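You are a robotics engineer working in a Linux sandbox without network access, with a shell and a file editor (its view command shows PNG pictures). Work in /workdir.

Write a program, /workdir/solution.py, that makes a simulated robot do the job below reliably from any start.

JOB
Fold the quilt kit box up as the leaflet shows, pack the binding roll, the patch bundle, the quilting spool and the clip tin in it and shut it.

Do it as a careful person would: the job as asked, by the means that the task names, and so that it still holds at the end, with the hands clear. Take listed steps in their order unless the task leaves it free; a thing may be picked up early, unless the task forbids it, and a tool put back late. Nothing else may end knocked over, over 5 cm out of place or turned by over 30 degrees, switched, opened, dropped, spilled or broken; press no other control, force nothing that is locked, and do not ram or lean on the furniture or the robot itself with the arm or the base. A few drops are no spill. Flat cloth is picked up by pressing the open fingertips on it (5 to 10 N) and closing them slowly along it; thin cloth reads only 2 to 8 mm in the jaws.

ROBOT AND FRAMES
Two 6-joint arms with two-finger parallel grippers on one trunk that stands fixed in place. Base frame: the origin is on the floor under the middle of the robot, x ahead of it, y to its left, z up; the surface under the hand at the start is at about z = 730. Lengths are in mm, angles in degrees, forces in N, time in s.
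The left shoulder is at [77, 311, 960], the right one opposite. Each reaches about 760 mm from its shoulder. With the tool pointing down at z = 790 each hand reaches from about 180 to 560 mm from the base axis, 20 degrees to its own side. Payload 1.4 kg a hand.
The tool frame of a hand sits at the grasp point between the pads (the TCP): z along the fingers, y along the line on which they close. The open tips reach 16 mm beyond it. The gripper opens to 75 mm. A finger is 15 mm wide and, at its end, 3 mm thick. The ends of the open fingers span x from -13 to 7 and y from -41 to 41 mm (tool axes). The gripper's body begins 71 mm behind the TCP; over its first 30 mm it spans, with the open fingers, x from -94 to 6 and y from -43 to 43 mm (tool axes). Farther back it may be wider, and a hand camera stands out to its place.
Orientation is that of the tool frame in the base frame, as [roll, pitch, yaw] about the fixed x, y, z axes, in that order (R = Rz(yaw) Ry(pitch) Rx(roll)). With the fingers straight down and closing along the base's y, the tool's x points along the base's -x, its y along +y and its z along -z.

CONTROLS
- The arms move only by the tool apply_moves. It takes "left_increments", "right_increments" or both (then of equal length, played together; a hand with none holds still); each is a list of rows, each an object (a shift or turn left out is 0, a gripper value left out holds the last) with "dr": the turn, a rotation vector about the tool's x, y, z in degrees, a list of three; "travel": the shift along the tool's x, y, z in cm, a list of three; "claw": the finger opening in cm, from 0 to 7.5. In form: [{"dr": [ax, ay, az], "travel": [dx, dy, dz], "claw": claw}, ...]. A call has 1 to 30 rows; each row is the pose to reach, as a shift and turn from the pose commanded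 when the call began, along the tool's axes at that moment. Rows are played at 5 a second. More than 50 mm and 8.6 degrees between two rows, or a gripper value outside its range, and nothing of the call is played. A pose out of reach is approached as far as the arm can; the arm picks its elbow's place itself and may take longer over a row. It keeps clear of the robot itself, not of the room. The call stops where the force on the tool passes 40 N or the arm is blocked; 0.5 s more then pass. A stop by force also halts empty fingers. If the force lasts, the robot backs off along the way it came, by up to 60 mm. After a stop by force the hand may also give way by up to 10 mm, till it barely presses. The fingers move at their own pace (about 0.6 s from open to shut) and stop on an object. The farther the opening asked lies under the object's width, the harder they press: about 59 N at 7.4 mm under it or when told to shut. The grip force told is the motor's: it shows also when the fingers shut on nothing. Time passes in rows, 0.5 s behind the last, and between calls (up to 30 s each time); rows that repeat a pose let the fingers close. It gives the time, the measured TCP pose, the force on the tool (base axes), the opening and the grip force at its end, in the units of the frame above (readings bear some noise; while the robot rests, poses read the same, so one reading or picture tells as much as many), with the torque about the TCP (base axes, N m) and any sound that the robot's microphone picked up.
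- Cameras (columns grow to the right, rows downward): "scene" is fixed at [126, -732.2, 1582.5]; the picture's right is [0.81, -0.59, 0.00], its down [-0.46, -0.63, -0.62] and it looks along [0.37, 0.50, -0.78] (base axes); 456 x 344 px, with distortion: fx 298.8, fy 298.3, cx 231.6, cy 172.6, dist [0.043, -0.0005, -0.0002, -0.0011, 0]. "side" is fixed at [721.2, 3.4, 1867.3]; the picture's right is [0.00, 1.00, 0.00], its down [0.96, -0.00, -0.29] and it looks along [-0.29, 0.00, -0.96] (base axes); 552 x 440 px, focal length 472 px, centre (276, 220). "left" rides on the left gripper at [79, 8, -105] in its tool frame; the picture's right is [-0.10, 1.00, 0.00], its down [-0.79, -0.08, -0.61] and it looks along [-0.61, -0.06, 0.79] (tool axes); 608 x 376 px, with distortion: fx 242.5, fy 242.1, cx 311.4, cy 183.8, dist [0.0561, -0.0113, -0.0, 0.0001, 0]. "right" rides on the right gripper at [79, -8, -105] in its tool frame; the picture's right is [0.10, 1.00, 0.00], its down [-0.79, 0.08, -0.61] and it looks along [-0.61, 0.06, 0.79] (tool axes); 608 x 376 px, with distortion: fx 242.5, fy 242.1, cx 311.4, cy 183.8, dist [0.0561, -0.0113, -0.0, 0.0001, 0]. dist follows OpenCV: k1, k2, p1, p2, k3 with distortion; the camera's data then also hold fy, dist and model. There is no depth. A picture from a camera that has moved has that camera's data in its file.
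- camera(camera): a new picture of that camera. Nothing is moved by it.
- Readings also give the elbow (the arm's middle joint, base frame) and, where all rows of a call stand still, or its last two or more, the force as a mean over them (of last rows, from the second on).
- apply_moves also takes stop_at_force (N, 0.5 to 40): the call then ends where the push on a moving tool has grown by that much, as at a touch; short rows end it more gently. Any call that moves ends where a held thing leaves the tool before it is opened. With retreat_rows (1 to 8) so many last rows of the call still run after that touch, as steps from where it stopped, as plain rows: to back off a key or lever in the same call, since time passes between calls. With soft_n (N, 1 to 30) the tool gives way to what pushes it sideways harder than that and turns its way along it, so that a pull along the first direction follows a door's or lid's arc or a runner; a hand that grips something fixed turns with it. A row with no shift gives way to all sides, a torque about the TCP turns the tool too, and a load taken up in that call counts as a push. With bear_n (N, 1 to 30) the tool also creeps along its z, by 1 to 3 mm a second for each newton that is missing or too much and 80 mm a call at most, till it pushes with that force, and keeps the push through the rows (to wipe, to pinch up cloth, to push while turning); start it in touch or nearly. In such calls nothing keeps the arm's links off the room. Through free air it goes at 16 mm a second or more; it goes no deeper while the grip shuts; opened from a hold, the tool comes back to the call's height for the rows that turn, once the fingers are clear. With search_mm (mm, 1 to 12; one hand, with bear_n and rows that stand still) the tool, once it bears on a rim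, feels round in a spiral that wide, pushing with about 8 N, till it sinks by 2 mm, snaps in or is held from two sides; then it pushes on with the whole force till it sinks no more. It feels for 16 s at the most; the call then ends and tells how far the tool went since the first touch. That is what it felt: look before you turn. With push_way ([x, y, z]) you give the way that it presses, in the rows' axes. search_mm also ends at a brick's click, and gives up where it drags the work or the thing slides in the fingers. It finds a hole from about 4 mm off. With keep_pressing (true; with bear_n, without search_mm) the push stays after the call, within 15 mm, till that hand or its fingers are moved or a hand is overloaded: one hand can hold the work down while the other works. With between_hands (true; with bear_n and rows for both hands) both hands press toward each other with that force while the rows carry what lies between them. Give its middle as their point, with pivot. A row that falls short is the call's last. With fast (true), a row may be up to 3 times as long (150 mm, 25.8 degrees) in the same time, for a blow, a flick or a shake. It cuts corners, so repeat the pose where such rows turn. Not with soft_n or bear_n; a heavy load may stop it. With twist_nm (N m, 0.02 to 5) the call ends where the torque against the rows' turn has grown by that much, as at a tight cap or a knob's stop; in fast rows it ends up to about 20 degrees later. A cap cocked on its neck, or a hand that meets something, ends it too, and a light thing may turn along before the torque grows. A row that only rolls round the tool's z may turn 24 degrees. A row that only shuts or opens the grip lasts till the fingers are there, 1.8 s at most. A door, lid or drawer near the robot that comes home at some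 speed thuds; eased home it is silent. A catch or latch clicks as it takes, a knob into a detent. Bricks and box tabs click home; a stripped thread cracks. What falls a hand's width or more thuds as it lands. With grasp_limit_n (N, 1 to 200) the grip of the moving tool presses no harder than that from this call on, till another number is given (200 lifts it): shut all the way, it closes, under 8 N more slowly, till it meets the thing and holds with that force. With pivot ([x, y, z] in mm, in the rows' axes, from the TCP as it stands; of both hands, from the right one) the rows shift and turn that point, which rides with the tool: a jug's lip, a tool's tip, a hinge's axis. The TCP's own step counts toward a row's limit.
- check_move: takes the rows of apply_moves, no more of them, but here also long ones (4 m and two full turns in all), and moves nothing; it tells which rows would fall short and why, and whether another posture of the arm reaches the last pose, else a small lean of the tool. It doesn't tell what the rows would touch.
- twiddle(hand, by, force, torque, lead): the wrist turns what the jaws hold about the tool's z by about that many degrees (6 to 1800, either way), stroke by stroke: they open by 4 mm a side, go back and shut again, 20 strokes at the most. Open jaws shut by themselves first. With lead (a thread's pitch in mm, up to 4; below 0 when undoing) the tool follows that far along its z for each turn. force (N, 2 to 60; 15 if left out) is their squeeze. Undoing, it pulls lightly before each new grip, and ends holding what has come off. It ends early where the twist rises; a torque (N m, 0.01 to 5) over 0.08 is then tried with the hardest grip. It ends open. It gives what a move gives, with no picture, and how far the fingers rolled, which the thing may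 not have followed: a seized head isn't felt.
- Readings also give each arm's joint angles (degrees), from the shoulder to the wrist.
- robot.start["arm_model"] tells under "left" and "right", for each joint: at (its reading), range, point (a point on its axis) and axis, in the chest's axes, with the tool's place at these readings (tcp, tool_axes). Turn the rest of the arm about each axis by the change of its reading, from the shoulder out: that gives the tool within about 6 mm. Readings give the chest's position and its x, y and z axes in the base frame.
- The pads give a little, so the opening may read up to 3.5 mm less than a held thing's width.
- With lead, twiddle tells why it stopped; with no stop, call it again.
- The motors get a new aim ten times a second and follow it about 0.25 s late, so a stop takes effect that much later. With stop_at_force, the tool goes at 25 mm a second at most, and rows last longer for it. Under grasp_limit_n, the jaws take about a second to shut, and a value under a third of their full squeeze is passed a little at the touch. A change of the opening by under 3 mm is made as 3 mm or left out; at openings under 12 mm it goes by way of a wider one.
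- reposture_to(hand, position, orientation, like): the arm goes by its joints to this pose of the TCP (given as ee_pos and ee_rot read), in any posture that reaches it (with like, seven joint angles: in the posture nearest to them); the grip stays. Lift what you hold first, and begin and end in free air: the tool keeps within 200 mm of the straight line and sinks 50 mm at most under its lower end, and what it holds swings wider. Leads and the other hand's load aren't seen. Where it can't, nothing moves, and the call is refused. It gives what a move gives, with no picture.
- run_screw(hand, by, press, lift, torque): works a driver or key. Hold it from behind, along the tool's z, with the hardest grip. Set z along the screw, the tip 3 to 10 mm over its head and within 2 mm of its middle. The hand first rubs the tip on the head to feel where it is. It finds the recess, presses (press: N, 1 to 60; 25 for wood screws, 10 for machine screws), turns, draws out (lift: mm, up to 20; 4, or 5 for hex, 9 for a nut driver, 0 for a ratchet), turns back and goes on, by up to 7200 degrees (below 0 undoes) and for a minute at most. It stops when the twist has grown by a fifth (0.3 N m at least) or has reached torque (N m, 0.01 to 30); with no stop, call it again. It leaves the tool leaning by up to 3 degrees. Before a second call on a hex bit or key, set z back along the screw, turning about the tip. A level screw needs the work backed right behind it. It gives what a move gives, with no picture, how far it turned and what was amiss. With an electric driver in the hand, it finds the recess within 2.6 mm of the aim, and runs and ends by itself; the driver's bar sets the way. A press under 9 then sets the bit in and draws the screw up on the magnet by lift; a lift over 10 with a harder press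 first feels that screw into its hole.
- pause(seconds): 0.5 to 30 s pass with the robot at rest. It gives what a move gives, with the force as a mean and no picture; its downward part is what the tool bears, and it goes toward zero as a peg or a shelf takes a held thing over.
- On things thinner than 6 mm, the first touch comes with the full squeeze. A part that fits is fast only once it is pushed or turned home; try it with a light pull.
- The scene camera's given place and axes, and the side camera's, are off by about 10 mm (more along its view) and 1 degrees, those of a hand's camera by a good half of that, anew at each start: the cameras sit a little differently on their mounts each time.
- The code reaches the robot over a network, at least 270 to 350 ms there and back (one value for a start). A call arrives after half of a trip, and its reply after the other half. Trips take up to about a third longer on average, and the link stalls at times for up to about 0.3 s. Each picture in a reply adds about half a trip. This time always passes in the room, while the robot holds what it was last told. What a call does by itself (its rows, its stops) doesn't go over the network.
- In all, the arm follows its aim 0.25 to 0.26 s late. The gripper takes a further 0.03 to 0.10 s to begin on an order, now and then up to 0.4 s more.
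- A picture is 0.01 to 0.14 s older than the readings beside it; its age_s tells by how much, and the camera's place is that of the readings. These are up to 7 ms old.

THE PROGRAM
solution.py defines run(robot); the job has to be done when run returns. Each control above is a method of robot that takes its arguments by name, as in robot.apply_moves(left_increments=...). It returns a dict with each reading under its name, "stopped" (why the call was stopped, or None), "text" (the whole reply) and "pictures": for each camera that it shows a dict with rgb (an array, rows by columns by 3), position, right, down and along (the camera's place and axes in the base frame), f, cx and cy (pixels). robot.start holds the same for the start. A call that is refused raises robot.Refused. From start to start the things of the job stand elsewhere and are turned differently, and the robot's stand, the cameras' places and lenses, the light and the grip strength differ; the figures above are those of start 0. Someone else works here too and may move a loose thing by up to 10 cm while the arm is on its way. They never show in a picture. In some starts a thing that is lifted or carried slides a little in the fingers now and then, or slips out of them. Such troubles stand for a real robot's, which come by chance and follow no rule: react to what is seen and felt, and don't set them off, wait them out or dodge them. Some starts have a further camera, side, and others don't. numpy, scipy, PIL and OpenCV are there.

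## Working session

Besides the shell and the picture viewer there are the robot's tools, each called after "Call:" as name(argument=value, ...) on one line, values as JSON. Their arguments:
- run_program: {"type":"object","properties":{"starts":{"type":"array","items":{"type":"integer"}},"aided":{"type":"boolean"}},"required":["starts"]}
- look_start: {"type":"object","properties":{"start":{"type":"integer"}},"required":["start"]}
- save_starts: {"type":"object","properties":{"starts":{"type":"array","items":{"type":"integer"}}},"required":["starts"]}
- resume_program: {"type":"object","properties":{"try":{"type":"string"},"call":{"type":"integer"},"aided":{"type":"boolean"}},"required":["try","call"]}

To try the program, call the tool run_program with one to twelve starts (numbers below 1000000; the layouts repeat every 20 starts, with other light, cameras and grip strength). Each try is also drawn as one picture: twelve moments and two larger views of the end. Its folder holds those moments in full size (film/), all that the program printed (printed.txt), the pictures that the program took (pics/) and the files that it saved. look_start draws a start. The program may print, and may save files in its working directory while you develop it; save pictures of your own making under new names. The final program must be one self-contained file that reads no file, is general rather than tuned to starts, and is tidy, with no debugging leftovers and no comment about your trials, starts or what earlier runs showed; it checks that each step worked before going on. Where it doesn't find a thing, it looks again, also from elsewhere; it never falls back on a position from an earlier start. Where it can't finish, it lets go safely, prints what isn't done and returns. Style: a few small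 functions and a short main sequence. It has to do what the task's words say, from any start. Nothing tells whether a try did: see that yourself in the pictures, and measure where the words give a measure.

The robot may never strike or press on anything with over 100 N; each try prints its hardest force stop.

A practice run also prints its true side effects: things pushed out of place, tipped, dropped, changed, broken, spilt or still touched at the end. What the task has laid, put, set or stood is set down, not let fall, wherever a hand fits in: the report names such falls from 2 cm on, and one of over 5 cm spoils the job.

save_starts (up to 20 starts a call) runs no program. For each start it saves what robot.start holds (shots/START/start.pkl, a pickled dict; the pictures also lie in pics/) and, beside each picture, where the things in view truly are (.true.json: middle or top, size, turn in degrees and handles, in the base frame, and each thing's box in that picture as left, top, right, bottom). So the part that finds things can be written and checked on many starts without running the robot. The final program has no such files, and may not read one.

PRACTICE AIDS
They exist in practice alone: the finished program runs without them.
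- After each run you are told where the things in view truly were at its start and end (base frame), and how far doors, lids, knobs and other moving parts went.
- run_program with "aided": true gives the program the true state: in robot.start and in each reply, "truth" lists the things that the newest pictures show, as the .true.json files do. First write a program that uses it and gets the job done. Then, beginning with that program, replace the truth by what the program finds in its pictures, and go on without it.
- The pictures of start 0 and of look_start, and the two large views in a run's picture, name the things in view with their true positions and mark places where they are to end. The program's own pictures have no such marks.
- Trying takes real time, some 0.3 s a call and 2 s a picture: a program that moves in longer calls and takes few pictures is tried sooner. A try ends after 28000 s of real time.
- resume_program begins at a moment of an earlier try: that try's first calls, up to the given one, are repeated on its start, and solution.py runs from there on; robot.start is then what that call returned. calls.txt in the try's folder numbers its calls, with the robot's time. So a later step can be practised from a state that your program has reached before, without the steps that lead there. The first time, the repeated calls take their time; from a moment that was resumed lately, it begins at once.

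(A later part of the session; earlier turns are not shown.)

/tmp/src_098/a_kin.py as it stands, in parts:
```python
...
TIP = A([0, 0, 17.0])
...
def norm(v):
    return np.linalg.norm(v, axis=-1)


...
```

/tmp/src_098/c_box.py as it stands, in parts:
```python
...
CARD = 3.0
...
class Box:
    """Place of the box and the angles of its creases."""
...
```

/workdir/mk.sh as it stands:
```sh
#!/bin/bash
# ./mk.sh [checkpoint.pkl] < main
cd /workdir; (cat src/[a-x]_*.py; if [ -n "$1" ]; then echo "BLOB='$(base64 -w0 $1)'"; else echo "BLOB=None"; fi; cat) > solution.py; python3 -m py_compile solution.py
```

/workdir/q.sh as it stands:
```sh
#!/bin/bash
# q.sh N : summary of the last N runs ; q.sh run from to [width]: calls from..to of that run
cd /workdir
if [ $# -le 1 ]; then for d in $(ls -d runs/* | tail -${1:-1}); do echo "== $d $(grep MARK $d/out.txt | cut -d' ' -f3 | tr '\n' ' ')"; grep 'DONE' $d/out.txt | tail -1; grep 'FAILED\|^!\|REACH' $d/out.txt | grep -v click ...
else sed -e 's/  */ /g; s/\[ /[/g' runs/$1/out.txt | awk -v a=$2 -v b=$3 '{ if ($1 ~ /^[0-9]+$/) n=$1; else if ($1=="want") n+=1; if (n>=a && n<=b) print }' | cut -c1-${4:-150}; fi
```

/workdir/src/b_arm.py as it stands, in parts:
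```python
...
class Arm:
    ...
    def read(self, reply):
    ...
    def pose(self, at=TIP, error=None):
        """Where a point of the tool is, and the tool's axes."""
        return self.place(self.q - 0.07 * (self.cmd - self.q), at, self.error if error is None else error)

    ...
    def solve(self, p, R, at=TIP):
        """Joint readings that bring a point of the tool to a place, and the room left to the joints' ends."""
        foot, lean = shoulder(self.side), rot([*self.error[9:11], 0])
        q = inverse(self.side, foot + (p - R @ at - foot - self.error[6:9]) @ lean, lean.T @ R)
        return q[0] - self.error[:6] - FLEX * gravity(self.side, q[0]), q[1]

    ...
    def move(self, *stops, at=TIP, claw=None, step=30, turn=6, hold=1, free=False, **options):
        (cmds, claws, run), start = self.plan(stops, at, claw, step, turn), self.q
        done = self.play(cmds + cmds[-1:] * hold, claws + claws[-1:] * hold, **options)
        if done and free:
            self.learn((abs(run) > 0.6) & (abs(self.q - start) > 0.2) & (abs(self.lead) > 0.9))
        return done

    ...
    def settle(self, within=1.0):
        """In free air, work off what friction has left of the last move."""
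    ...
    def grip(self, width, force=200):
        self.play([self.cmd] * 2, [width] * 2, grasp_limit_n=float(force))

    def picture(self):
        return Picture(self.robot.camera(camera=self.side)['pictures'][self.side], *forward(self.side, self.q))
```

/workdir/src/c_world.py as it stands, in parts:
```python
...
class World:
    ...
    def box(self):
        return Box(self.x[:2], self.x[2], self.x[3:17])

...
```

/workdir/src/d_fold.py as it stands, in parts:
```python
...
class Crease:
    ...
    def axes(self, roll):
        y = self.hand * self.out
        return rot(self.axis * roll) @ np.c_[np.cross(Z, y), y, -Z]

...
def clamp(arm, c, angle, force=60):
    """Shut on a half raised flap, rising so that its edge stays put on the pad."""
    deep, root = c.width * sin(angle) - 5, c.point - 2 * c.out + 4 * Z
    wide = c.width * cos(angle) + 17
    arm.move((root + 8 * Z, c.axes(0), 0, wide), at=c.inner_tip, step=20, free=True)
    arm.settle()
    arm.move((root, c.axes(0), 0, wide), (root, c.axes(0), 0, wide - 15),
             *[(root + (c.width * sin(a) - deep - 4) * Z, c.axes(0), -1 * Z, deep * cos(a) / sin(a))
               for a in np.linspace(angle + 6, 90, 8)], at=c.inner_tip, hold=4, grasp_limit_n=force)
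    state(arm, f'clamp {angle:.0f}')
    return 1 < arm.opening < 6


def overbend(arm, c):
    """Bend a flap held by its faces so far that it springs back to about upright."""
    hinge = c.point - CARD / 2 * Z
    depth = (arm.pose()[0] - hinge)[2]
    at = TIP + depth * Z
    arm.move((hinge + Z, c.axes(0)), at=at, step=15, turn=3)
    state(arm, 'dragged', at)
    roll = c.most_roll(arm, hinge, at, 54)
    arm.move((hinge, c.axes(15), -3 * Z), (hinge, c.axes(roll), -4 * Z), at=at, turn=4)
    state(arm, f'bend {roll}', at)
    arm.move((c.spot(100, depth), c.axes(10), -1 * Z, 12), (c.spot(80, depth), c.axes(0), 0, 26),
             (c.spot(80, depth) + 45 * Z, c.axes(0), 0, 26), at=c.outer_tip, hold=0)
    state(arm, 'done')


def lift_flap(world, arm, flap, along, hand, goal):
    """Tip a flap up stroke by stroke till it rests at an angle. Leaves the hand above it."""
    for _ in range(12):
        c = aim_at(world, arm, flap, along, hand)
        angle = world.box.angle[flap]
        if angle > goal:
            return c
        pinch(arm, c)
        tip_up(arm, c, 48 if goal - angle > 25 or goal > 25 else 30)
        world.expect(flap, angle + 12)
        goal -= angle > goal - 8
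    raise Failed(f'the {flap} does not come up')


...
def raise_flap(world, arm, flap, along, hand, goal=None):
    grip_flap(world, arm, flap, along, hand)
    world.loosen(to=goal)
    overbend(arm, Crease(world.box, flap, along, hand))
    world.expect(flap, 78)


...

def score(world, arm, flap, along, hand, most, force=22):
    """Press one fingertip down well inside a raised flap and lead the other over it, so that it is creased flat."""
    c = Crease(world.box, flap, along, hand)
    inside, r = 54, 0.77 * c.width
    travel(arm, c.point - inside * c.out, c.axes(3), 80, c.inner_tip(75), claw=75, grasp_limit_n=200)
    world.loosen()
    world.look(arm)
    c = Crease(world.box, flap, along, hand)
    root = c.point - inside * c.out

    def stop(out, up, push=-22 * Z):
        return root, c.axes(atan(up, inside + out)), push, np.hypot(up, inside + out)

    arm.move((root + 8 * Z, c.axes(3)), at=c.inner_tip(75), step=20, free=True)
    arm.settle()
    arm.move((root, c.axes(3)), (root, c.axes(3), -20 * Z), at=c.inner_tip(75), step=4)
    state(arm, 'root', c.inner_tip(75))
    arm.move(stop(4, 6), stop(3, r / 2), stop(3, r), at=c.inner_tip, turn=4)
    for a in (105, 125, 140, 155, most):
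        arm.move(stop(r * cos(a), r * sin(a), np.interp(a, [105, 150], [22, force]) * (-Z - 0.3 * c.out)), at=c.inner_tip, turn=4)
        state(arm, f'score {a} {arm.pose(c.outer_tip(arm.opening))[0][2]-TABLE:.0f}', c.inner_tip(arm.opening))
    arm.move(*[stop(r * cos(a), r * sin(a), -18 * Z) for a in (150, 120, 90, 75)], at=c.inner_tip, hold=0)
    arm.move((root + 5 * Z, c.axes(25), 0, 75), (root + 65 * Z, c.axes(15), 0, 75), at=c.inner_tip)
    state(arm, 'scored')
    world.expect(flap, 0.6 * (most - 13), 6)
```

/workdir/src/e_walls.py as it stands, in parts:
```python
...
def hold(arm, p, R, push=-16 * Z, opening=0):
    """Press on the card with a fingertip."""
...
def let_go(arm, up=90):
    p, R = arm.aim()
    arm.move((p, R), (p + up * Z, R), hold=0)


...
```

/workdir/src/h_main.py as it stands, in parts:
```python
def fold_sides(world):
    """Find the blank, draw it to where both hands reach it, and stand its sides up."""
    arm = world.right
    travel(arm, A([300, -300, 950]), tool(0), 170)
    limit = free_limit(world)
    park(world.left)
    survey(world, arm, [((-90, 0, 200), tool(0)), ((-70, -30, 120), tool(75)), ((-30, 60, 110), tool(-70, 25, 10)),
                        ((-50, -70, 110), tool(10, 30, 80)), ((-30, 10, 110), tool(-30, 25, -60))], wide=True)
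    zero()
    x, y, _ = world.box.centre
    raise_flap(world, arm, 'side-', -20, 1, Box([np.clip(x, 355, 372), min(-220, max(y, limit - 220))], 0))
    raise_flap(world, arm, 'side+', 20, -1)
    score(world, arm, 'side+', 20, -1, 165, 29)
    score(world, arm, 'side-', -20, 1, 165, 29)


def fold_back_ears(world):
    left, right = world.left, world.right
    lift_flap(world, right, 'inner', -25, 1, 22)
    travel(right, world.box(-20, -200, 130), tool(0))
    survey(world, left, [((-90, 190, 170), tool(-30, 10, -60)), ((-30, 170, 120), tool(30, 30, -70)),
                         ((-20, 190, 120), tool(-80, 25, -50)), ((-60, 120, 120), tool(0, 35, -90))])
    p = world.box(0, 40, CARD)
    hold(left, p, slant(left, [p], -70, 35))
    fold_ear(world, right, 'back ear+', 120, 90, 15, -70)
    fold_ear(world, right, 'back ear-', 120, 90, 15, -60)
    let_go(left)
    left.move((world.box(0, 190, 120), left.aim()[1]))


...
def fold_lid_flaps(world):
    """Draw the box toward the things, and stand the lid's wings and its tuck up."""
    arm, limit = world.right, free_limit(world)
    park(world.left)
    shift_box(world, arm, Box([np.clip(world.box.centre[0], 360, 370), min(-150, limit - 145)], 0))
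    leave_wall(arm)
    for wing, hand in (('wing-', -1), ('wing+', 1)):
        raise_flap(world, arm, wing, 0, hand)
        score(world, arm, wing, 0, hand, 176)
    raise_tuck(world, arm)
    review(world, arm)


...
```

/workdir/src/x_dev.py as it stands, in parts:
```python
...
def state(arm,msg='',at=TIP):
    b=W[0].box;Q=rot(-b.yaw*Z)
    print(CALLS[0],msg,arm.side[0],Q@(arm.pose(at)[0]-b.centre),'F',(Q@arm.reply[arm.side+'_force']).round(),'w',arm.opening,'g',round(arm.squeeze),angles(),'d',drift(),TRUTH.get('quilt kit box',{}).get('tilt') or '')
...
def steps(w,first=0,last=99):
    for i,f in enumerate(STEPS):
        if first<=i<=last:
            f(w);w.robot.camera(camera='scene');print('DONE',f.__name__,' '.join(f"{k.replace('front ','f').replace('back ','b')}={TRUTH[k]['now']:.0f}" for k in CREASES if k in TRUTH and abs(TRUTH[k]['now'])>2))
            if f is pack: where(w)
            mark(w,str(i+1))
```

```bash
cd /workdir && cp -r src /tmp/src_101 && python3 - <<'E'
import re
s=open('src/d_fold.py').read()
a=s.index('def overbend');b=s.index('def lift_flap')
s=s[:a]+'''def overbend(arm, c, roll=63):
    """Keep a flap that is held by its faces bent far over, so that it springs back no farther than upright."""
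    hinge = c.point - CARD / 2 * Z
    at = TIP + (arm.pose()[0] - hinge)[2] * Z
    nearer = hinge - next((d for d in range(0, 75, 5) if arm.solve(hinge - d * X, c.axes(roll), at)[1] > 3), 75) * X
    arm.move((hinge + Z, c.axes(0)), at=at, step=15, turn=3)
    state(arm, 'dragged', at)
    arm.move((hinge, c.axes(15), -Z), (nearer, c.axes(45), -2 * Z), (nearer, c.axes(roll), -5 * Z), at=at, step=12, turn=4)
    state(arm, f'bend {roll} {norm(nearer-hinge):.0f}', at)
    arm.wait(20)
    state(arm, 'held', at)
    arm.move((nearer + Z, c.axes(30)), (hinge + 2 * Z, c.axes(10)), (hinge + Z, c.axes(0)), at=at, step=12, turn=5)
    arm.settle(2)
    state(arm, 'back', at)
    arm.grip(36)
    let_go(arm, 50)
    state(arm, 'done')


'''+s[b:]
s=s[:s.index('\n\ndef score')]+'\n'
s=s.replace('''at=c.inner_tip, hold=4, grasp_limit_n=force)
    state(arm, f'clamp''','''at=c.inner_tip, grasp_limit_n=force)
    arm.grip(0, force)
    state(arm, f'clamp''')
open('src/d_fold.py','w').write(s.rstrip()+'\n')
s=open('src/b_arm.py').read()
s=s.replace('''    def picture(self):''','''    def wait(self, seconds):
        self.read(self.robot.pause(seconds=seconds))

    def picture(self):''')
open('src/b_arm.py','w').write(s)
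s=open('src/h_main.py').read()
a=s.index("    x, y, _ = world.box.centre");b=s.index("\n\ndef fold_back_ears")
s=s[:a]+'''    sides = [('side-', -20, 1), ('side+', 20, -1)]
    goal = Box([368, min(-220, max(world.box.centre[1], limit - 220))], 0)
    for side in sides[::1 if world.box(-125, -20, 0)[0] > 243 else -1]:
        raise_flap(world, arm, *side, goal)
'''+s[b:]
s=s.replace("        score(world, arm, wing, 0, hand, 176)\n","")
open('src/h_main.py','w').write(s)
E
./mk.sh <<E
def main(w): steps(w)
E
grep -n "goal = Box" -B3 -A3 src/h_main.py
```

```text
10-                        ((-50, -70, 110), tool(10, 30, 80)), ((-30, 10, 110), tool(-30, 25, -60))], wide=True)
11-    zero()
12-    sides = [('side-', -20, 1), ('side+', 20, -1)]
13:    goal = Box([368, min(-220, max(world.box.centre[1], limit - 220))], 0)
14-    for side in sides[::1 if world.box(-125, -20, 0)[0] > 243 else -1]:
15-        raise_flap(world, arm, *side, goal)
16-
```

Call:
run_program(starts=[16,11,10,3], aided=true)

```text
start 16: the program ran to its end; ended at 562 s after 274 calls; force stops 0; side effects: kit box front is still touched; picture: runs/102_start16/film.png
truly, at the start (base frame, mm): quilt kit box middle [431.0, -170.0, 731.0], turned 176.0 degrees; binding roll middle [299.0, 189.0, 753.0], turned -90.0 degrees; quilt kit box inside top [431.0, -172.0, 733.0], turned 176.0 degrees; patch bundle middle [423.0, 125.0, 749.0], turned -86.0 degrees; quilting spool middle [326.0, 117.0, 755.0], turned -90.0 degrees; clip tin middle [401.0, 195.0, 747.0], turned -93.0 degrees; quilt kit box right front ear middle [321.0, -52.0, 731.0], turned to -0.0 degrees (shut 90.0, open 0.0); quilt kit box right side middle [313.0, -161.0, 731.0], turned to 0.0 degrees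 (shut 90.0, open 0.0); parts board middle [361.0, 157.0, 734.0], turned -90.0 degrees; quilt kit box front wall middle [439.0, -61.0, 731.0], turned to -0.0 degrees (shut 90.0, open 0.0); quilt kit box right back ear middle [305.0, -270.0, 731.0], turned to 0.0 degrees (shut 90.0, open 0.0); quilt kit box wall top middle [441.0, -33.0, 731.0], turned to -0.0 degrees (shut 90.0, open 0.0); quilt kit box inner wall middle [444.0, -5.0, 731.0], turned to -0.0 degrees (shut 90.0, open 0.0); quilt kit box back wall middle [423.0, -279.0, 731.0], turned to -0.0 degrees (shut 90.0, open 0.0); quilt kit box right lid wing middle [307.0, -378.0, 731.0], turned to 0.0 degrees (shut 90.0, open 0.0); quilt kit box left front ear middle [558.0, -69.0, 731.0], turned to -0.0 degrees (shut 90.0, open 0.0)
truly, at the end (base frame, mm): quilt kit box middle [419.0, -257.0, 732.0], turned -159.0 degrees; binding roll middle [299.0, 189.0, 753.0], turned -90.0 degrees; quilt kit box inside top [420.0, -259.0, 733.0], turned -159.0 degrees; patch bundle middle [423.0, 125.0, 749.0], turned -86.0 degrees; quilting spool middle [326.0, 117.0, 755.0], turned -90.0 degrees; clip tin middle [401.0, 195.0, 747.0], turned -93.0 degrees; quilt kit box front wall middle [379.0, -156.0, 738.0], turned to 14.7 degrees (shut 90.0, open 0.0); quilt kit box wall top middle [369.0, -130.0, 745.0], turned to 0.7 degrees (shut 90.0, open 0.0); quilt kit box inner wall middle [361.0, -109.0, 761.0], turned to 23.0 degrees (shut 90.0, open 0.0); quilt kit box right front ear middle [321.0, -205.0, 764.0], turned to 83.8 degrees (shut 90.0, open 0.0); quilt kit box left front ear middle [451.0, -147.0, 760.0], turned to 69.7 degrees (shut 90.0, open 0.0); quilt kit box right side middle [325.0, -294.0,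 756.0], turned to 73.7 degrees (shut 90.0, open 0.0); quilt kit box left side middle [510.0, -221.0, 756.0], turned to 81.2 degrees (shut 90.0, open 0.0); quilt kit box right back ear middle [382.0, -367.0, 763.0], turned to 73.5 degrees (shut 90.0, open 0.0); quilt kit box left back ear middle [519.0, -316.0, 760.0], turned to 67.6 degrees (shut 90.0, open 0.0); parts board middle [361.0, 157.0, 734.0], turned -90.0 degrees
truly, parts that move: quilt kit box right front ear turns from 90 (shut) to 0 (open) degrees: -0 at the start, -41.8 to 163.2 on the way, 83.8 at the end; quilt kit box right side turns from 90 (shut) to 0 (open) degrees: 0 at the start, 0 to 151.4 on the way, 73.7 at the end; quilt kit box front wall turns from 90 (shut) to 0 (open) degrees: -0 at the start, -0.1 to 93.5 on the way, 14.7 at the end; quilt kit box right back ear turns from 90 (shut) to 0 (open) degrees: 0 at the start, -42.2 to 145.7 on the way, 73.5 at the end; quilt kit box wall top turns from 90 (shut) to 0 (open) degrees: -0 at the start, -0.3 to 12.6 on the way, 0.7 at the end; quilt kit box inner wall turns from 90 (shut) to 0 (open) degrees: -0 at the start, -0 to 50.2 on the way, 23 at the end; quilt kit box back wall turns from 90 (shut) to 0 (open) degrees: -0 at the start, -0.2 to 0.8 on the way, -0.1 at the end; quilt kit box right lid wing turns from 90 (shut) to 0 (open) degrees: 0 at the start, 0 to 0.2 on the way, 0.2 at the end
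FAILED the box gives way under the finger

start 11: the program ran to its end; ended at 562 s after 285 calls; force stops 1, the hardest at 40 N; side effects: none; picture: runs/102_start11/film.png
truly, at the start (base frame, mm): quilt kit box middle [354.0, -296.0, 731.0], turned -174.0 degrees; binding roll middle [389.0, 32.0, 753.0], turned 100.0 degrees; quilt kit box inside top [354.0, -298.0, 733.0], turned -174.0 degrees; patch bundle middle [256.0, 74.0, 749.0], turned 104.0 degrees; quilting spool middle [350.0, 99.0, 755.0], turned 100.0 degrees; clip tin middle [290.0, 9.0, 747.0], turned 97.0 degrees; parts board middle [323.0, 53.0, 734.0], turned 100.0 degrees; quilt kit box front wall middle [342.0, -187.0, 731.0], turned to -0.0 degrees (shut 90.0, open 0.0); quilt kit box wall top middle [340.0, -159.0, 731.0], turned to -0.0 degrees (shut 90.0, open 0.0); quilt kit box inner wall middle [337.0, -131.0, 731.0], turned to -0.0 degrees (shut 90.0, open 0.0); quilt kit box right front ear middle [224.0, -198.0, 731.0], turned to -0.0 degrees (shut 90.0, open 0.0); quilt kit box left front ear middle [460.0, -174.0, 731.0], turned to -0.0 degrees (shut 90.0, open 0.0); quilt kit box right side middle [235.0, -308.0, 731.0], turned to 0.0 degrees (shut 90.0, open 0.0); quilt kit box left side middle [472.0, -284.0, 731.0], turned to 0.0 degrees (shut 90.0, open 0.0); quilt kit box back wall middle [365.0, -405.0, 731.0], turned to -0.0 degrees (shut 90.0, open 0.0); quilt kit box right back ear middle [247.0, -416.0, 731.0], turned to 0.0 degrees (shut 90.0, open 0.0)
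truly, at the end (base frame, mm): quilt kit box middle [357.0, -282.0, 732.0], turned 179.0 degrees; binding roll middle [389.0, 32.0, 753.0], turned 100.0 degrees; quilt kit box inside top [357.0, -284.0, 733.0], turned 179.0 degrees; patch bundle middle [256.0, 74.0, 749.0], turned 104.0 degrees; quilting spool middle [350.0, 99.0, 755.0], turned 100.0 degrees; clip tin middle [290.0, 9.0, 747.0], turned 97.0 degrees; quilt kit box front wall middle [359.0, -173.0, 732.0], turned to 0.2 degrees (shut 90.0, open 0.0); quilt kit box right front ear middle [294.0, -197.0, 756.0], turned to 82.6 degrees (shut 90.0, open 0.0); quilt kit box wall top middle [359.0, -145.0, 732.0], turned to -1.3 degrees (shut 90.0, open 0.0); quilt kit box left front ear middle [425.0, -202.0, 759.0], turned to 90.2 degrees (shut 90.0, open 0.0); quilt kit box inner wall middle [359.0, -117.0, 737.0], turned to 15.0 degrees (shut 90.0, open 0.0); quilt kit box right side middle [264.0, -281.0, 757.0], turned to 90.9 degrees (shut 90.0, open 0.0); quilt kit box left side middle [453.0, -283.0, 757.0], turned to 85.1 degrees (shut 90.0, open 0.0); quilt kit box right back ear middle [290.0, -370.0, 756.0], turned to 72.5 degrees (shut 90.0, open 0.0); quilt kit box left back ear middle [426.0, -374.0, 759.0], turned to 68.9 degrees (shut 90.0, open 0.0); parts board middle [323.0, 53.0, 734.0], turned 100.0 degrees
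truly, parts that move: quilt kit box front wall turns from 90 (shut) to 0 (open) degrees: -0 at the start, -0.1 to 0.4 on the way, 0.2 at the end; quilt kit box wall top turns from 90 (shut) to 0 (open) degrees: -0 at the start, -3.8 to 10.5 on the way, -1.3 at the end; quilt kit box inner wall turns from 90 (shut) to 0 (open) degrees: -0 at the start, -0 to 48.5 on the way, 15 at the end; quilt kit box right front ear turns from 90 (shut) to 0 (open) degrees: -0 at the start, -40.7 to 161.2 on the way, 82.6 at the end; quilt kit box left front ear turns from 90 (shut) to 0 (open) degrees: -0 at the start, -12.2 to 172 on the way, 90.2 at the end; quilt kit box right side turns from 90 (shut) to 0 (open) degrees: 0 at the start, 0 to 151.1 on the way, 90.9 at the end; quilt kit box left side turns from 90 (shut) to 0 (open) degrees: 0 at the start, 0 to 141.9 on the way, 85.1 at the end; quilt kit box back wall turns from 90 (shut) to 0 (open) degrees: -0 at the start, -0.1 to 0.6 on the way, -0.1 at the end
FAILED the box gives way under the finger

start 10: the program crashed; ended at 484 s after 216 calls; force stops 0; side effects: none; picture: runs/102_start10/film.png
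truly, at the start (base frame, mm): quilt kit box middle [486.0, -195.0, 731.0], turned -180.0 degrees; binding roll middle [595.0, 198.0, 753.0], turned 142.0 degrees; quilt kit box inside top [486.0, -196.0, 733.0], turned -180.0 degrees; patch bundle middle [468.0, 139.0, 749.0], turned 146.0 degrees; quilting spool middle [522.0, 221.0, 755.0], turned 142.0 degrees; clip tin middle [537.0, 113.0, 747.0], turned 139.0 degrees; quilt kit box right front ear middle [367.0, -85.0, 731.0], turned to -0.0 degrees (shut 90.0, open 0.0); quilt kit box right side middle [367.0, -195.0, 731.0], turned to 0.0 degrees (shut 90.0, open 0.0); quilt kit box front wall middle [486.0, -85.0, 731.0], turned to -0.0 degrees (shut 90.0, open 0.0); quilt kit box wall top middle [486.0, -57.0, 731.0], turned to -0.0 degrees (shut 90.0, open 0.0); quilt kit box inner wall middle [485.0, -29.0, 731.0], turned to -0.0 degrees (shut 90.0, open 0.0); quilt kit box right back ear middle [368.0, -304.0, 731.0], turned to 0.0 degrees (shut 90.0, open 0.0); parts board middle [532.0, 168.0, 734.0], turned 142.0 degrees; quilt kit box back wall middle [486.0, -304.0, 731.0], turned to -0.0 degrees (shut 90.0, open 0.0); quilt kit box left front ear middle [604.0, -84.0, 731.0], turned to -0.0 degrees (shut 90.0, open 0.0); quilt kit box left side middle [605.0, -194.0, 731.0], turned to 0.0 degrees (shut 90.0, open 0.0)
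truly, at the end (base frame, mm): quilt kit box middle [382.0, -233.0, 732.0], turned -179.0 degrees; binding roll middle [595.0, 198.0, 753.0], turned 142.0 degrees; quilt kit box inside top [382.0, -234.0, 733.0], turned -179.0 degrees; patch bundle middle [468.0, 139.0, 749.0], turned 146.0 degrees; quilting spool middle [522.0, 221.0, 755.0], turned 142.0 degrees; clip tin middle [537.0, 113.0, 747.0], turned 139.0 degrees; quilt kit box inner wall middle [380.0, -69.0, 740.0], turned to 20.4 degrees (shut 90.0, open 0.0); quilt kit box right back ear middle [314.0, -322.0, 759.0], turned to 74.7 degrees (shut 90.0, open 0.0); quilt kit box left back ear middle [454.0, -324.0, 759.0], turned to 66.6 degrees (shut 90.0, open 0.0); quilt kit box wall top middle [380.0, -95.0, 732.0], turned to 0.0 degrees (shut 90.0, open 0.0); quilt kit box right side middle [286.0, -234.0, 757.0], turned to 84.9 degrees (shut 90.0, open 0.0); quilt kit box left side middle [478.0, -231.0, 757.0], turned to 83.5 degrees (shut 90.0, open 0.0); quilt kit box back wall middle [383.0, -342.0, 732.0], turned to -0.0 degrees (shut 90.0, open 0.0); quilt kit box front wall middle [380.0, -123.0, 732.0], turned to 0.1 degrees (shut 90.0, open 0.0); quilt kit box left front ear middle [477.0, -121.0, 756.0], turned to -1.0 degrees (shut 90.0, open 0.0); quilt kit box right front ear middle [275.0, -126.0, 756.0], turned to -19.0 degrees (shut 90.0, open 0.0)
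truly, parts that move: quilt kit box right front ear turns from 90 (shut) to 0 (open) degrees: -0 at the start, -37.2 to -0 on the way, -19 at the end; quilt kit box right side turns from 90 (shut) to 0 (open) degrees: 0 at the start, 0 to 150.3 on the way, 84.9 at the end; quilt kit box front wall turns from 90 (shut) to 0 (open) degrees: -0 at the start, -0.1 to 0.1 on the way, 0.1 at the end; quilt kit box wall top turns from 90 (shut) to 0 (open) degrees: -0 at the start, -0.1 to 10.7 on the way, 0 at the end; quilt kit box inner wall turns from 90 (shut) to 0 (open) degrees: -0 at the start, -0 to 47.5 on the way, 20.4 at the end; quilt kit box right back ear turns from 90 (shut) to 0 (open) degrees: 0 at the start, -37.7 to 145.6 on the way, 74.7 at the end; quilt kit box back wall turns from 90 (shut) to 0 (open) degrees: -0 at the start, -0 to 0.8 on the way, -0 at the end; quilt kit box left front ear turns from 90 (shut) to 0 (open) degrees: -0 at the start, -12.2 to -0 on the way, -1 at the end
solution.py:480: RuntimeWarning: invalid value encountered in scalar divide
  middle = dark[4:9].sum(0) @ np.arange(16) / dark[4:9].sum()
Traceback (most recent call last):
  File "solution.py", line 1408, in run
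    main(w)
    ~~~~^^^
  File "solution.py", line 1430, in main
    def main(w): steps(w)
                 ~~~~~^^^
  File "solution.py", line 1426, in steps
    f(w);w.robot.camera(camera='scene');print('DONE',f.__name__,' '.join(f"{k.replace('front ','f').replace('back ','b')}={TRUTH[k]['now']:.0f}" for k in CREASES if k in TRUTH and abs(TRUTH[k]['now'])>2))
    ~^^^
  File "solution.py", line 1300, in fold_front_ears
    if not world.look(right):
           ~~~~~~~~~~^^^^^^^
  File "solution.py", line 642, in look
    x, P, borne, denied = max((self.suppose(arm, picture, angles, anew) for angles in guesses),
                          ~~~^^^^^^^^^^^^^^^^^^^^^^^^^^^^^^^^^^^^^^^^^^^^^^^^^^^^^^^^^^^^^^^^^^
  File "solution.py", line 642, in <genexpr>
    x, P, borne, denied = max((self.suppose(arm, picture, angles, anew) for angles in guesses),
                               ~~~~~~~~~~~~^^^^^^^^^^^^^^^^^^^^^^^^^^^^
  File "solution.py", line 636, in suppose
    return self.fit(arm, picture, x, P, (36, 20, 10, 5, 3, 3)) or (x, P, 0, 0)
           ~~~~~~~~^^^^^^^^^^^^^^^^^^^^^^^^^^^^^^^^^^^^^^^^^^^
  File "solution.py", line 600, in fit
    prior, tips = np.r_[start, np.zeros(6)], picture.fingertips(arm.opening)
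                                             ~~~~~~~~~~~~~~~~~~^^^^^^^^^^^^^
  File "solution.py", line 487, in fingertips
    pairs = [(end, self.fingertip(self.pixels(end, self.lens, self.axes))) for end in ends]
                   ~~~~~~~~~~~~~~^^^^^^^^^^^^^^^^^^^^^^^^^^^^^^^^^^^^^^^^
  File "solution.py", line 481, in fingertip
    height = dark[:, int(middle):int(middle) + 2].max(1).sum()
                     ~~~^^^^^^^^
ValueError: cannot convert float NaN to integer

start 3: the program ran to its end; ended at 261 s after 107 calls; force stops 0; side effects: none; picture: runs/102_start3/film.png
truly, at the start (base frame, mm): quilt kit box middle [393.0, -210.0, 731.0], turned 141.0 degrees; binding roll middle [478.0, 269.0, 753.0], turned -133.0 degrees; quilt kit box inside top [392.0, -211.0, 733.0], turned 141.0 degrees; patch bundle middle [526.0, 138.0, 749.0], turned -129.0 degrees; quilting spool middle [449.0, 198.0, 755.0], turned -133.0 degrees; clip tin middle [557.0, 204.0, 747.0], turned -136.0 degrees; quilt kit box right side middle [301.0, -135.0, 731.0], turned to 0.0 degrees (shut 90.0, open 0.0); quilt kit box right front ear middle [371.0, -50.0, 731.0], turned to -0.0 degrees (shut 90.0, open 0.0); quilt kit box right back ear middle [232.0, -220.0, 731.0], turned to 0.0 degrees (shut 90.0, open 0.0); quilt kit box front wall middle [462.0, -125.0, 731.0], turned to -0.0 degrees (shut 90.0, open 0.0); quilt kit box wall top middle [480.0, -103.0, 731.0], turned to -0.0 degrees (shut 90.0, open 0.0); quilt kit box back wall middle [324.0, -295.0, 731.0], turned to -0.0 degrees (shut 90.0, open 0.0); quilt kit box inner wall middle [497.0, -82.0, 731.0], turned to -0.0 degrees (shut 90.0, open 0.0); quilt kit box right lid wing middle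 [172.0, -310.0, 731.0], turned to 0.0 degrees (shut 90.0, open 0.0); quilt kit box left side middle [485.0, -285.0, 731.0], turned to 0.0 degrees (shut 90.0, open 0.0); quilt kit box left front ear middle [554.0, -200.0, 731.0], turned to -0.0 degrees (shut 90.0, open 0.0)
truly, at the end (base frame, mm): quilt kit box middle [362.0, -224.0, 732.0], turned 180.0 degrees; binding roll middle [478.0, 269.0, 753.0], turned -133.0 degrees; quilt kit box inside top [362.0, -226.0, 733.0], turned 180.0 degrees; patch bundle middle [526.0, 138.0, 749.0], turned -129.0 degrees; quilting spool middle [449.0, 198.0, 755.0], turned -133.0 degrees; clip tin middle [557.0, 204.0, 747.0], turned -136.0 degrees; quilt kit box right side middle [268.0, -223.0, 757.0], turned to 89.1 degrees (shut 90.0, open 0.0); quilt kit box right front ear middle [258.0, -115.0, 756.0], turned to -21.7 degrees (shut 90.0, open 0.0); quilt kit box right back ear middle [257.0, -330.0, 756.0], turned to -22.1 degrees (shut 90.0, open 0.0); quilt kit box front wall middle [362.0, -115.0, 732.0], turned to 0.1 degrees (shut 90.0, open 0.0); quilt kit box back wall middle [361.0, -333.0, 732.0], turned to -0.0 degrees (shut 90.0, open 0.0); quilt kit box wall top middle [363.0, -86.0, 732.0], turned to -0.0 degrees (shut 90.0, open 0.0); quilt kit box inner wall middle [363.0, -58.0, 732.0], turned to -0.0 degrees (shut 90.0, open 0.0); quilt kit box left side middle [475.0, -225.0, 748.0], turned to 39.6 degrees (shut 90.0, open 0.0); quilt kit box right lid wing middle [252.0, -440.0, 732.0], turned to 0.0 degrees (shut 90.0, open 0.0); quilt kit box left front ear middle [475.0, -115.0, 748.0], turned to 0.1 degrees (shut 90.0, open 0.0)
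truly, parts that move: quilt kit box right side turns from 90 (shut) to 0 (open) degrees: 0 at the start, 0 to 151.4 on the way, 89.1 at the end; quilt kit box right front ear turns from 90 (shut) to 0 (open) degrees: -0 at the start, -41.7 to -0 on the way, -21.7 at the end; quilt kit box right back ear turns from 90 (shut) to 0 (open) degrees: 0 at the start, -42.1 to 0 on the way, -22.1 at the end; quilt kit box front wall turns from 90 (shut) to 0 (open) degrees: -0 at the start, -0 to 0.3 on the way, 0.1 at the end; quilt kit box wall top turns from 90 (shut) to 0 (open) degrees: -0 at the start, -0 to -0 on the way, -0 at the end; quilt kit box back wall turns from 90 (shut) to 0 (open) degrees: -0 at the start, -0.3 to 0.2 on the way, -0 at the end; quilt kit box inner wall turns from 90 (shut) to 0 (open) degrees: -0 at the start, -0 to -0 on the way, -0 at the end; quilt kit box right lid wing turns from 90 (shut) to 0 (open) degrees: 0 at the start, 0 to 0 on the way, 0 at the end
FAILED the box does not stay in sight
```

```bash
cd /workdir && for r in runs/102*; do echo $r; sed -e 's/  */ /g; s/\[ /[/g; s/front ear/fe/g; s/back ear/be/g' $r/out.txt| grep -i 'dragged\|bend\|held\|back r\|DONE\|FAILED\|^!' | cut -c1-130 | head -18; done; ./q.sh 102_start3 92 107 130
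```

```text
runs/102_start10
63 dragged r [-86.9 -23.4 3.4] F [5. -0. -3.] w 2.2 g 32 d [5.5 -1.7 0.6] 1
64 bend 63 75 r [-164.5 -21.1 7.2] F [-5. -0. 12.] w 4.4 g 44 side-=143 fe-=-12 be-=-12 d [-69.5 2.3 0.1] 
65 held r [-161.9 -20.7 2.6] F [-3. 0. 9.] w 2.2 g 32 side-=150 fe-=-37 be-=-38 d [-69.5 2.3 0.6] 
68 back r [-94.8 -21. 1.8] F [-3. -3. 1.] w 2.2 g 31 side-=90 fe-=-19 be-=-20 d [-2.5 0.3 -0.4] 1
70 done r [-86.4 -16.9 81.7] F [0. -1. -2.] w 36.3 g 0 d [-2.5 0.3 -0.4] 
112 dragged r [90.4 -23.4 1.4] F [-8. -2. 1.] w 2.2 g 37 d [-4.5 -0.7 -0.6] 
! 113 right ["right hand out of reach, approached as far as the arm can: row 15 (row 15: the arm would meet the robot's body; shor
113 bend 63 75 r [21.7 -20.6 2.1] F [4. 0. 9.] w 2.6 g 40 side+=140 fe+=-6 be+=-6 d [-75.5 0.3 0.7] 
114 held r [21.3 -20.6 1.6] F [3. -1. 8.] w 2.2 g 38 fe+=-12 be+=-12 d [-75.5 0.3 0.7] 
118 back r [91.3 -18.8 2.5] F [-8. -1. 1.] w 2.2 g 38 side+=90 fe+=-1 be+=-1 d [-4.5 4.3 0.7] 1
120 done r [100. -16.2 80. ] F [-1. 2. -1.] w 36.3 g 0 side+=85 d [-4.5 4.3 0.7] 
DONE fold_sides side-=89 fear-=-19 bear-=-20 side+=85
DONE fold_back_ears inner=20 side-=85 fear-=-19 bear-=75 side+=84 bear+=67
runs/102_start11
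58 dragged r [89.7 -21. 3.2] F [-8. -1. 2.] w 2.0 g 54 d [-6.6 -2.7 1.2] 
! 59 right ["right hand out of reach, approached as far as the arm can: row 16 (row 16: the arm would meet the robot's body; short
59 bend 63 75 r [23.4 -21.2 2. ] F [14. 1. 25.] w 2.2 g 54 side+=141 fe+=-6 be+=-6 d [-74.6 -0.7 0.1] 
60 held r [22.5 -21.2 1.3] F [15. 4. 26.] w 2.2 g 55 fe+=-12 be+=-12 d [-74.6 -0.7 0.1] 
64 back r [92.6 -18.1 3.3] F [-9. 1. 1.] w 2.0 g 54 side+=90 fe+=-1 be+=-1 d [-3.6 3.3 0.7] 1
66 done r [101.8 -15.9 84.3] F [-1. 0. -2.] w 36.0 g 0 side+=85 d [-3.6 3.3 0.7] 
! 73 right ["right hand out of reach, approached as far as the arm can: row 5 (row 5: the arm would meet the robot's body; short b
! 85 right ["right hand out of reach, approached as far as the arm can: row 5 (row 5: the arm would meet the robot's body; short b
! 87 right ['stopped in row 7 (right hand): the force on the tool passed its limit at 40 N (the readings are from after the stop);
! 95 right ["right hand out of reach, approached as far as the arm can: row 6 (row 6: the arm would meet the robot's body; short b
! 107 right ['stopped in row 11 (right hand): the held thing left the tool; the commanded pose is now the measured one']
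110 dragged r [-91.3 -22.6 1.3] F [-1. -0. -4.] w 2.0 g 56 d [0.4 2.3 0.7] 
! 111 right ['the right forearm leant on something, up to 5 N']
111 bend 63 60 r [-147.9 -20.2 5.7] F [-6. 1. 12.] w 4.0 g 56 side-=145 fe-=-15 be-=-15 side+=103 d [-53.6 3.3 0.1] 
112 held r [-146.2 -20.4 2.4] F [-3. 1. 8.] w 2.0 g 56 side-=151 fe-=-41 be-=-41 d [-53.6 3.3 0.1] 
116 back r [-97.9 -21.5 1.7] F [3. -0. -3.] w 2.0 g 56 side-=91 fe-=-21 be-=-21 side+=85 d [-7.6 0.3 -0.6] 1
118 done r [-84.3 -18.7 79. ] F [-1. -1. -3.] w 36.0 g 0 d [-7.6 0.3 -0.6] 
DONE fold_sides side-=90 fear-=-21 bear-=-21 side+=85
runs/102_start16
54 dragged r [-88.8 -18.8 2.5] F [4. 4. -2.] w 2.3 g 24 d [3.5 4.9 -0.3] 1
55 bend 63 75 r [-163.8 -23.2 6. ] F [-7. -2. 12.] w 4.3 g 58 side-=145 fe-=-13 be-=-13 d [-67.5 0.9 -0.3] 
56 held r [-161.9 -23.1 2.3] F [-2. 0. 8.] w 2.0 g 59 side-=151 fe-=-42 be-=-42 d [-67.5 0.9 -0.3] 
58 back r [-94. -20.3 2. ] F [5. 0. -2.] w 2.0 g 59 side-=90 fe-=-22 be-=-22 d [-1.5 1.9 -0.8] 1
60 done r [-84.4 -16.2 82.3] F [-0. 0. -3.] w 35.9 g 0 d [-1.5 1.9 -0.8] 
101 dragged r [89.8 -20.8 4.6] F [-8. -1. 2.] w 2.0 g 59 d [-5.5 1.9 -0.3] 1
! 102 right ["right hand out of reach, approached as far as the arm can: row 15 (row 15: the arm would meet the robot's body; shor
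102 bend 63 75 r [21.9 -19. 2.1] F [4. 0. 10.] w 2.3 g 60 side+=141 fe+=-6 be+=-6 d [-74.5 0.9 0.3] 
103 held r [21.5 -19. 1.7] F [3. 0. 6.] w 2.0 g 59 fe+=-14 be+=-14 d [-74.5 0.9 0.3] 
105 back r [92.3 -18.4 2.6] F [-9. -1. 2.] w 2.0 g 59 side+=90 fe+=-1 be+=-1 d [-2.5 2.9 0.8] 1
107 done r [99.1 -16.8 75.9] F [-0. 0. -1.] w 35.9 g 0 side+=85 d [-2.5 2.9 0.8] 
DONE fold_sides side-=89 fear-=-22 bear-=-22 side+=85
DONE fold_back_ears inner=22 side-=86 fear-=-22 bear-=74 side+=85 bear+=68
DONE fold_front_ears inner=22 side-=86 fear-=84 bear-=74 side+=85 fear+=83 bear+=68
! 264 right ['stopped in row 4 (right hand): the held thing left the tool; the commanded pose is now the measured one']
FAILED the box gives way under the finger
runs/102_start3
48 dragged r [-88.6 -19. 1.9] F [2. 4. -2.] w 2.3 g 43 d [5.7 1. -0.8] 
49 bend 63 70 r [-159.7 -21. 7.8] F [-6. -0. 12.] w 4.3 g 54 side-=146 fe-=-15 be-=-15 d [-63.3 1. 0.3] 
50 held r [-157.7 -20.9 3.9] F [-2. 1. 10.] w 2.3 g 43 side-=151 fe-=-42 be-=-42 d [-63.3 1. 0.3] 
54 back r [-93.3 -21.2 2.9] F [-1. -0. -4.] w 2.3 g 42 side-=89 fe-=-22 be-=-22 d [0.7 0. -0.3] 1
56 done r [-84.5 -17. 80.4] F [-1. 0. -3.] w 36.3 g 0 d [0.7 0. -0.3] 
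FAILED the box does not stay in sight
93 look r 22 5 [364.2 -217.3 -0. ] moved [3.7 -1.4 -0. ] d [0.5 -0.7 -0.2] front ear-=-0(-22) back ear-=-0(-22)
93 look r 0 25 [264.5 -21.9 31. ] moved [-96. 194.1 31. ] d [100.2 -196.1 -31.2] front ear-=-0(-22) back ear-=-0(-22)
95 look r 146 0 [364.3 -217.3 0.2] moved [3.8 -1.4 0.2] d [0.4 -0.7 -0.4] front ear-=-0(-22) back ear-=-0(-22) side+=36(40)
97 look r 20 5 [363.1 -216.3 -0.2] moved [-1.2 1. -0.4] d [1.7 -1.7 0. ] front ear-=-0(-22) back ear-=-0(-22)
97 look r 5 42 [287.1 -19.8 25.2] moved [-77.2 197.5 25. ] d [77.6 -198.2 -25.4] front ear-=0(-22) back ear-=-0(-22) side+=36(40)
99 look r 150 0 [364.3 -217.4 0.2] moved [-0. -0.1 0. ] d [0.4 -0.6 -0.4] front ear-=-0(-22) back ear-=-0(-22) side+=35(40)
101 look r 17 4 [362.2 -214.9 -0.3] moved [-2.1 2.5 -0.5] d [2.5 -3.1 0.1] front ear-=-0(-22) back ear-=-0(-22)
101 look r 0 28 [267.6 -25.1 30.7] moved [-96.7 192.3 30.5] d [97.1 -192.9 -30.9] front ear-=-0(-22) back ear-=-0(-22) side+=35(40
103 look r 155 0 [364.3 -217. 0.2] moved [0. 0.4 -0. ] d [0.4 -1. -0.4] front ear-=-0(-22) back ear-=-0(-22) side+=35(40)
105 look r 16 4 [361.5 -214.6 -0.3] moved [-2.9 2.3 -0.5] d [3.3 -3.4 0.1] front ear-=-0(-22) back ear-=-0(-22)
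105 look r 1 46 [283.9 2.6 26.1] moved [-80.5 219.6 25.9] d [80.9 -220.6 -26.3] front ear-=0(-22) back ear-=-0(-22) side+=35(40)
107 look r 147 0 [364.5 -216.9 0.2] moved [0.2 0.1 0. ] d [0.3 -1.1 -0.4] front ear-=-0(-22) back ear-=-0(-22) side+=36(40)
FAILED the box does not stay in sight
```

```bash
cd /workdir && grep MARK runs/102_start16/out.txt runs/102_start11/out.txt; ./q.sh 102_start16 205 245 125 | sed 's/front ear/fe/g; s/back ear/be/g'; echo; ./q.sh 102_start11 222 245 125 | sed 's/front ear/fe/g; s/back ear/be/g'
```

```text
runs/102_start16/out.txt:MARK 1 108
runs/102_start16/out.txt:MARK 2 199
runs/102_start16/out.txt:MARK 3 230
runs/102_start11/out.txt:MARK 1 119
runs/102_start11/out.txt:MARK 2 204
runs/102_start11/out.txt:MARK 3 240
205 straddle r [-41.7 -45. 5.2] F [-5. -1. 23.] w 56.6 g 0 d [-8.3 2.3 -0.6] 
slant 20
208 fe- l [-92.8 128.5 17.3] F [-6. 6. 2.] w 0.0 g 11 fe-=15 d [-8.3 2.3 -0.6] 
209 fe- l [-72.6 121.9 20.1] F [-6. 6. 3.] w 0.0 g 11 fe-=35 d [-8.3 2.3 -0.6] 
210 fe- l [-56.4 103.2 26.3] F [-6. 8. 2.] w 0.0 g 12 fe-=65 d [-8.3 2.3 -0.6] 
211 fe- l [-50.7 79.3 27.3] F [-6. 8. 3.] w 0.0 g 11 fe-=97 d [-8.3 2.3 -0.6] 
212 fe- l [-64.4 59.8 18.4] F [-5. 10. 2.] w 0.0 g 11 fe-=129 d [-8.3 2.3 -0.6] 
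213 fe- l [-79.6 41.6 18.6] F [-4. 8. 3.] w 0.0 g 11 fe-=163 d [-8.3 2.3 -0.6] 
214 up l [-50.5 118.6 79.5] F [-1. 0. -4.] w 0.0 g 12 fe-=84 d [-8.3 2.3 -0.6] 
220 straddle r [44. -45.2 6.1] F [4. 1. 17.] w 55.8 g 0 d [-7.3 2.3 -0.1] 
slant 26
223 fe+ l [95.3 133.8 10.4] F [10. -5. -2.] w 0.0 g 11 fe+=12 d [-7.3 2.3 -0.1] 
224 fe+ l [70.6 124.1 12.6] F [10. -5. -4.] w 0.0 g 11 fe+=37 d [-7.3 2.3 -0.1] 
225 fe+ l [53.4 106.3 15.5] F [2. -1. -4.] w 0.0 g 11 fe+=65 d [-7.3 2.3 -0.1] 
226 fe+ l [56. 77.2 27.7] F [-8. 10. 3.] w 0.0 g 11 fe+=100 d [-7.3 2.3 -0.1] 
227 fe+ l [67.4 57.4 22.8] F [-9. 11. 2.] w 0.0 g 11 fe+=135 d [-7.3 2.3 -0.1] 
228 fe+ l [74.1 53.9 21.2] F [-14. 14. 5.] w 0.0 g 11 fe+=160 d [-7.3 2.3 -0.6] 
229 up l [55.9 119.9 79.4] F [-1. 1. -4.] w 0.0 g 12 fe+=83 d [-7.3 2.3 -0.6] 
DONE fold_front_ears inner=22 side-=86 fear-=84 bear-=74 side+=85 fear+=83 bear+=68
MARK 3 230
234 start l [-60.4 191.6 8.2] F [-6. 3. 3.] w 0.0 g 11 d [-7.3 2.3 -0.6] 
236 want 175 8 [-0. -3.5 -1.4] l [-58.2 183. 7.5] F [-4. 8. 4.] w 0.0 g 11 d [-7.3 2.3 -0.6] 
237 want 166 17 [0.3 -6.4 -0.5] l [-65.9 177.8 7.8] F [-1. 7. -4.] w 0.0 g 11 d [-9.3 -0.7 1. ] 
238 want 160 27 [0.5 -7.5 -0.9] l [-62.4 162.6 26.1] F [-1. 6. -2.] w 0.0 g 11 top=9 inner=42 d [-9.3 -0.7 1.1] 
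239 want 149 42 [0.3 -6.1 -0.5] l [-58.6 143.6 43.3] F [-1. 5. -6.] w 0.0 g 11 front=14 top=11 inner=46 d [-9.3 -0.7 1.1] 
240 want 131 58 [0.1 -5.1 -0.7] l [-58. 125.7 61.2] F [0. 4. -3.] w 0.0 g 11 front=31 top=13 d [-9.3 -0.7 1.1] 
241 want 110 70 [-0. -4.1 -2.3] l [-58. 107.9 73.2] F [-4. 9. 3.] w 0.0 g 11 front=48 inner=45 d [-9.3 -0.7 1.1] 
243 want 86 74 [0. -4. -2.5] l [-63.6 94.2 62.8] F [2. 3. 4.] w 0.0 g 11 front=72 top=5 inner=29 fe-=87 fe+=87 
244 want 68 69 [0.5 -4.7 -3. ] l [-66.9 78.2 56. ] F [-5. 11. 5.] w 0.0 g 11 front=91 top=3 inner=24 fe-=91 fe+
245 want 62 62 [1.5 -8. -7.7] l [-66.7 77.5 56. ] F [-7. 17. 11.] w 0.0 g 11 top=5 fe-=104 fe+=106 d [-8.3 -1.7

222 up l [-43.8 113.8 86.7] F [4. -5. -3.] w 0.0 g 32 fe-=83 d [0.1 -1.4 -0.3] 
227 straddle r [43.7 -47.5 6.5] F [4. -0. 16.] w 56.0 g 1 side+=86 d [1.1 -0.4 -0.3] 
slant 32
233 fe+ l [98.8 131.3 11.4] F [9. -7. -3.] w 0.0 g 32 fe+=11 d [1.1 -0.4 -0.3] 
234 fe+ l [75.9 121.7 14.3] F [8. -7. -4.] w 0.0 g 32 fe+=35 d [1.1 -0.4 -0.3] 
235 fe+ l [58.5 102.6 18.1] F [-3. 4. -1.] w 0.0 g 32 fe+=66 d [1.1 -0.4 -0.3] 
236 fe+ l [62.7 69.8 42.8] F [-8. 11. 2.] w 0.0 g 32 fe+=112 d [1.1 -0.4 -0.3] 
237 fe+ l [73.9 48.9 37.8] F [-9. 11. 2.] w 0.0 g 32 fe+=152 d [1.1 -0.4 -0.3] 
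238 fe+ l [84.7 42.1 37.7] F [-13. 14. 5.] w 0.0 g 32 fe+=172 d [1.1 -1.4 -0.3] 
239 up l [60.8 115. 84.2] F [-0. 1. -4.] w 0.0 g 32 fe+=90 d [1.1 -1.4 -0.3] 
DONE fold_front_ears inner=15 side-=86 fear-=83 bear-=73 side+=86 fear+=90 bear+=69
MARK 3 240
245 start l [-54.2 188.2 13. ] F [1. 1. 5.] w 0.0 g 32 inner=12 d [1.1 -1.4 -0.3] 
```

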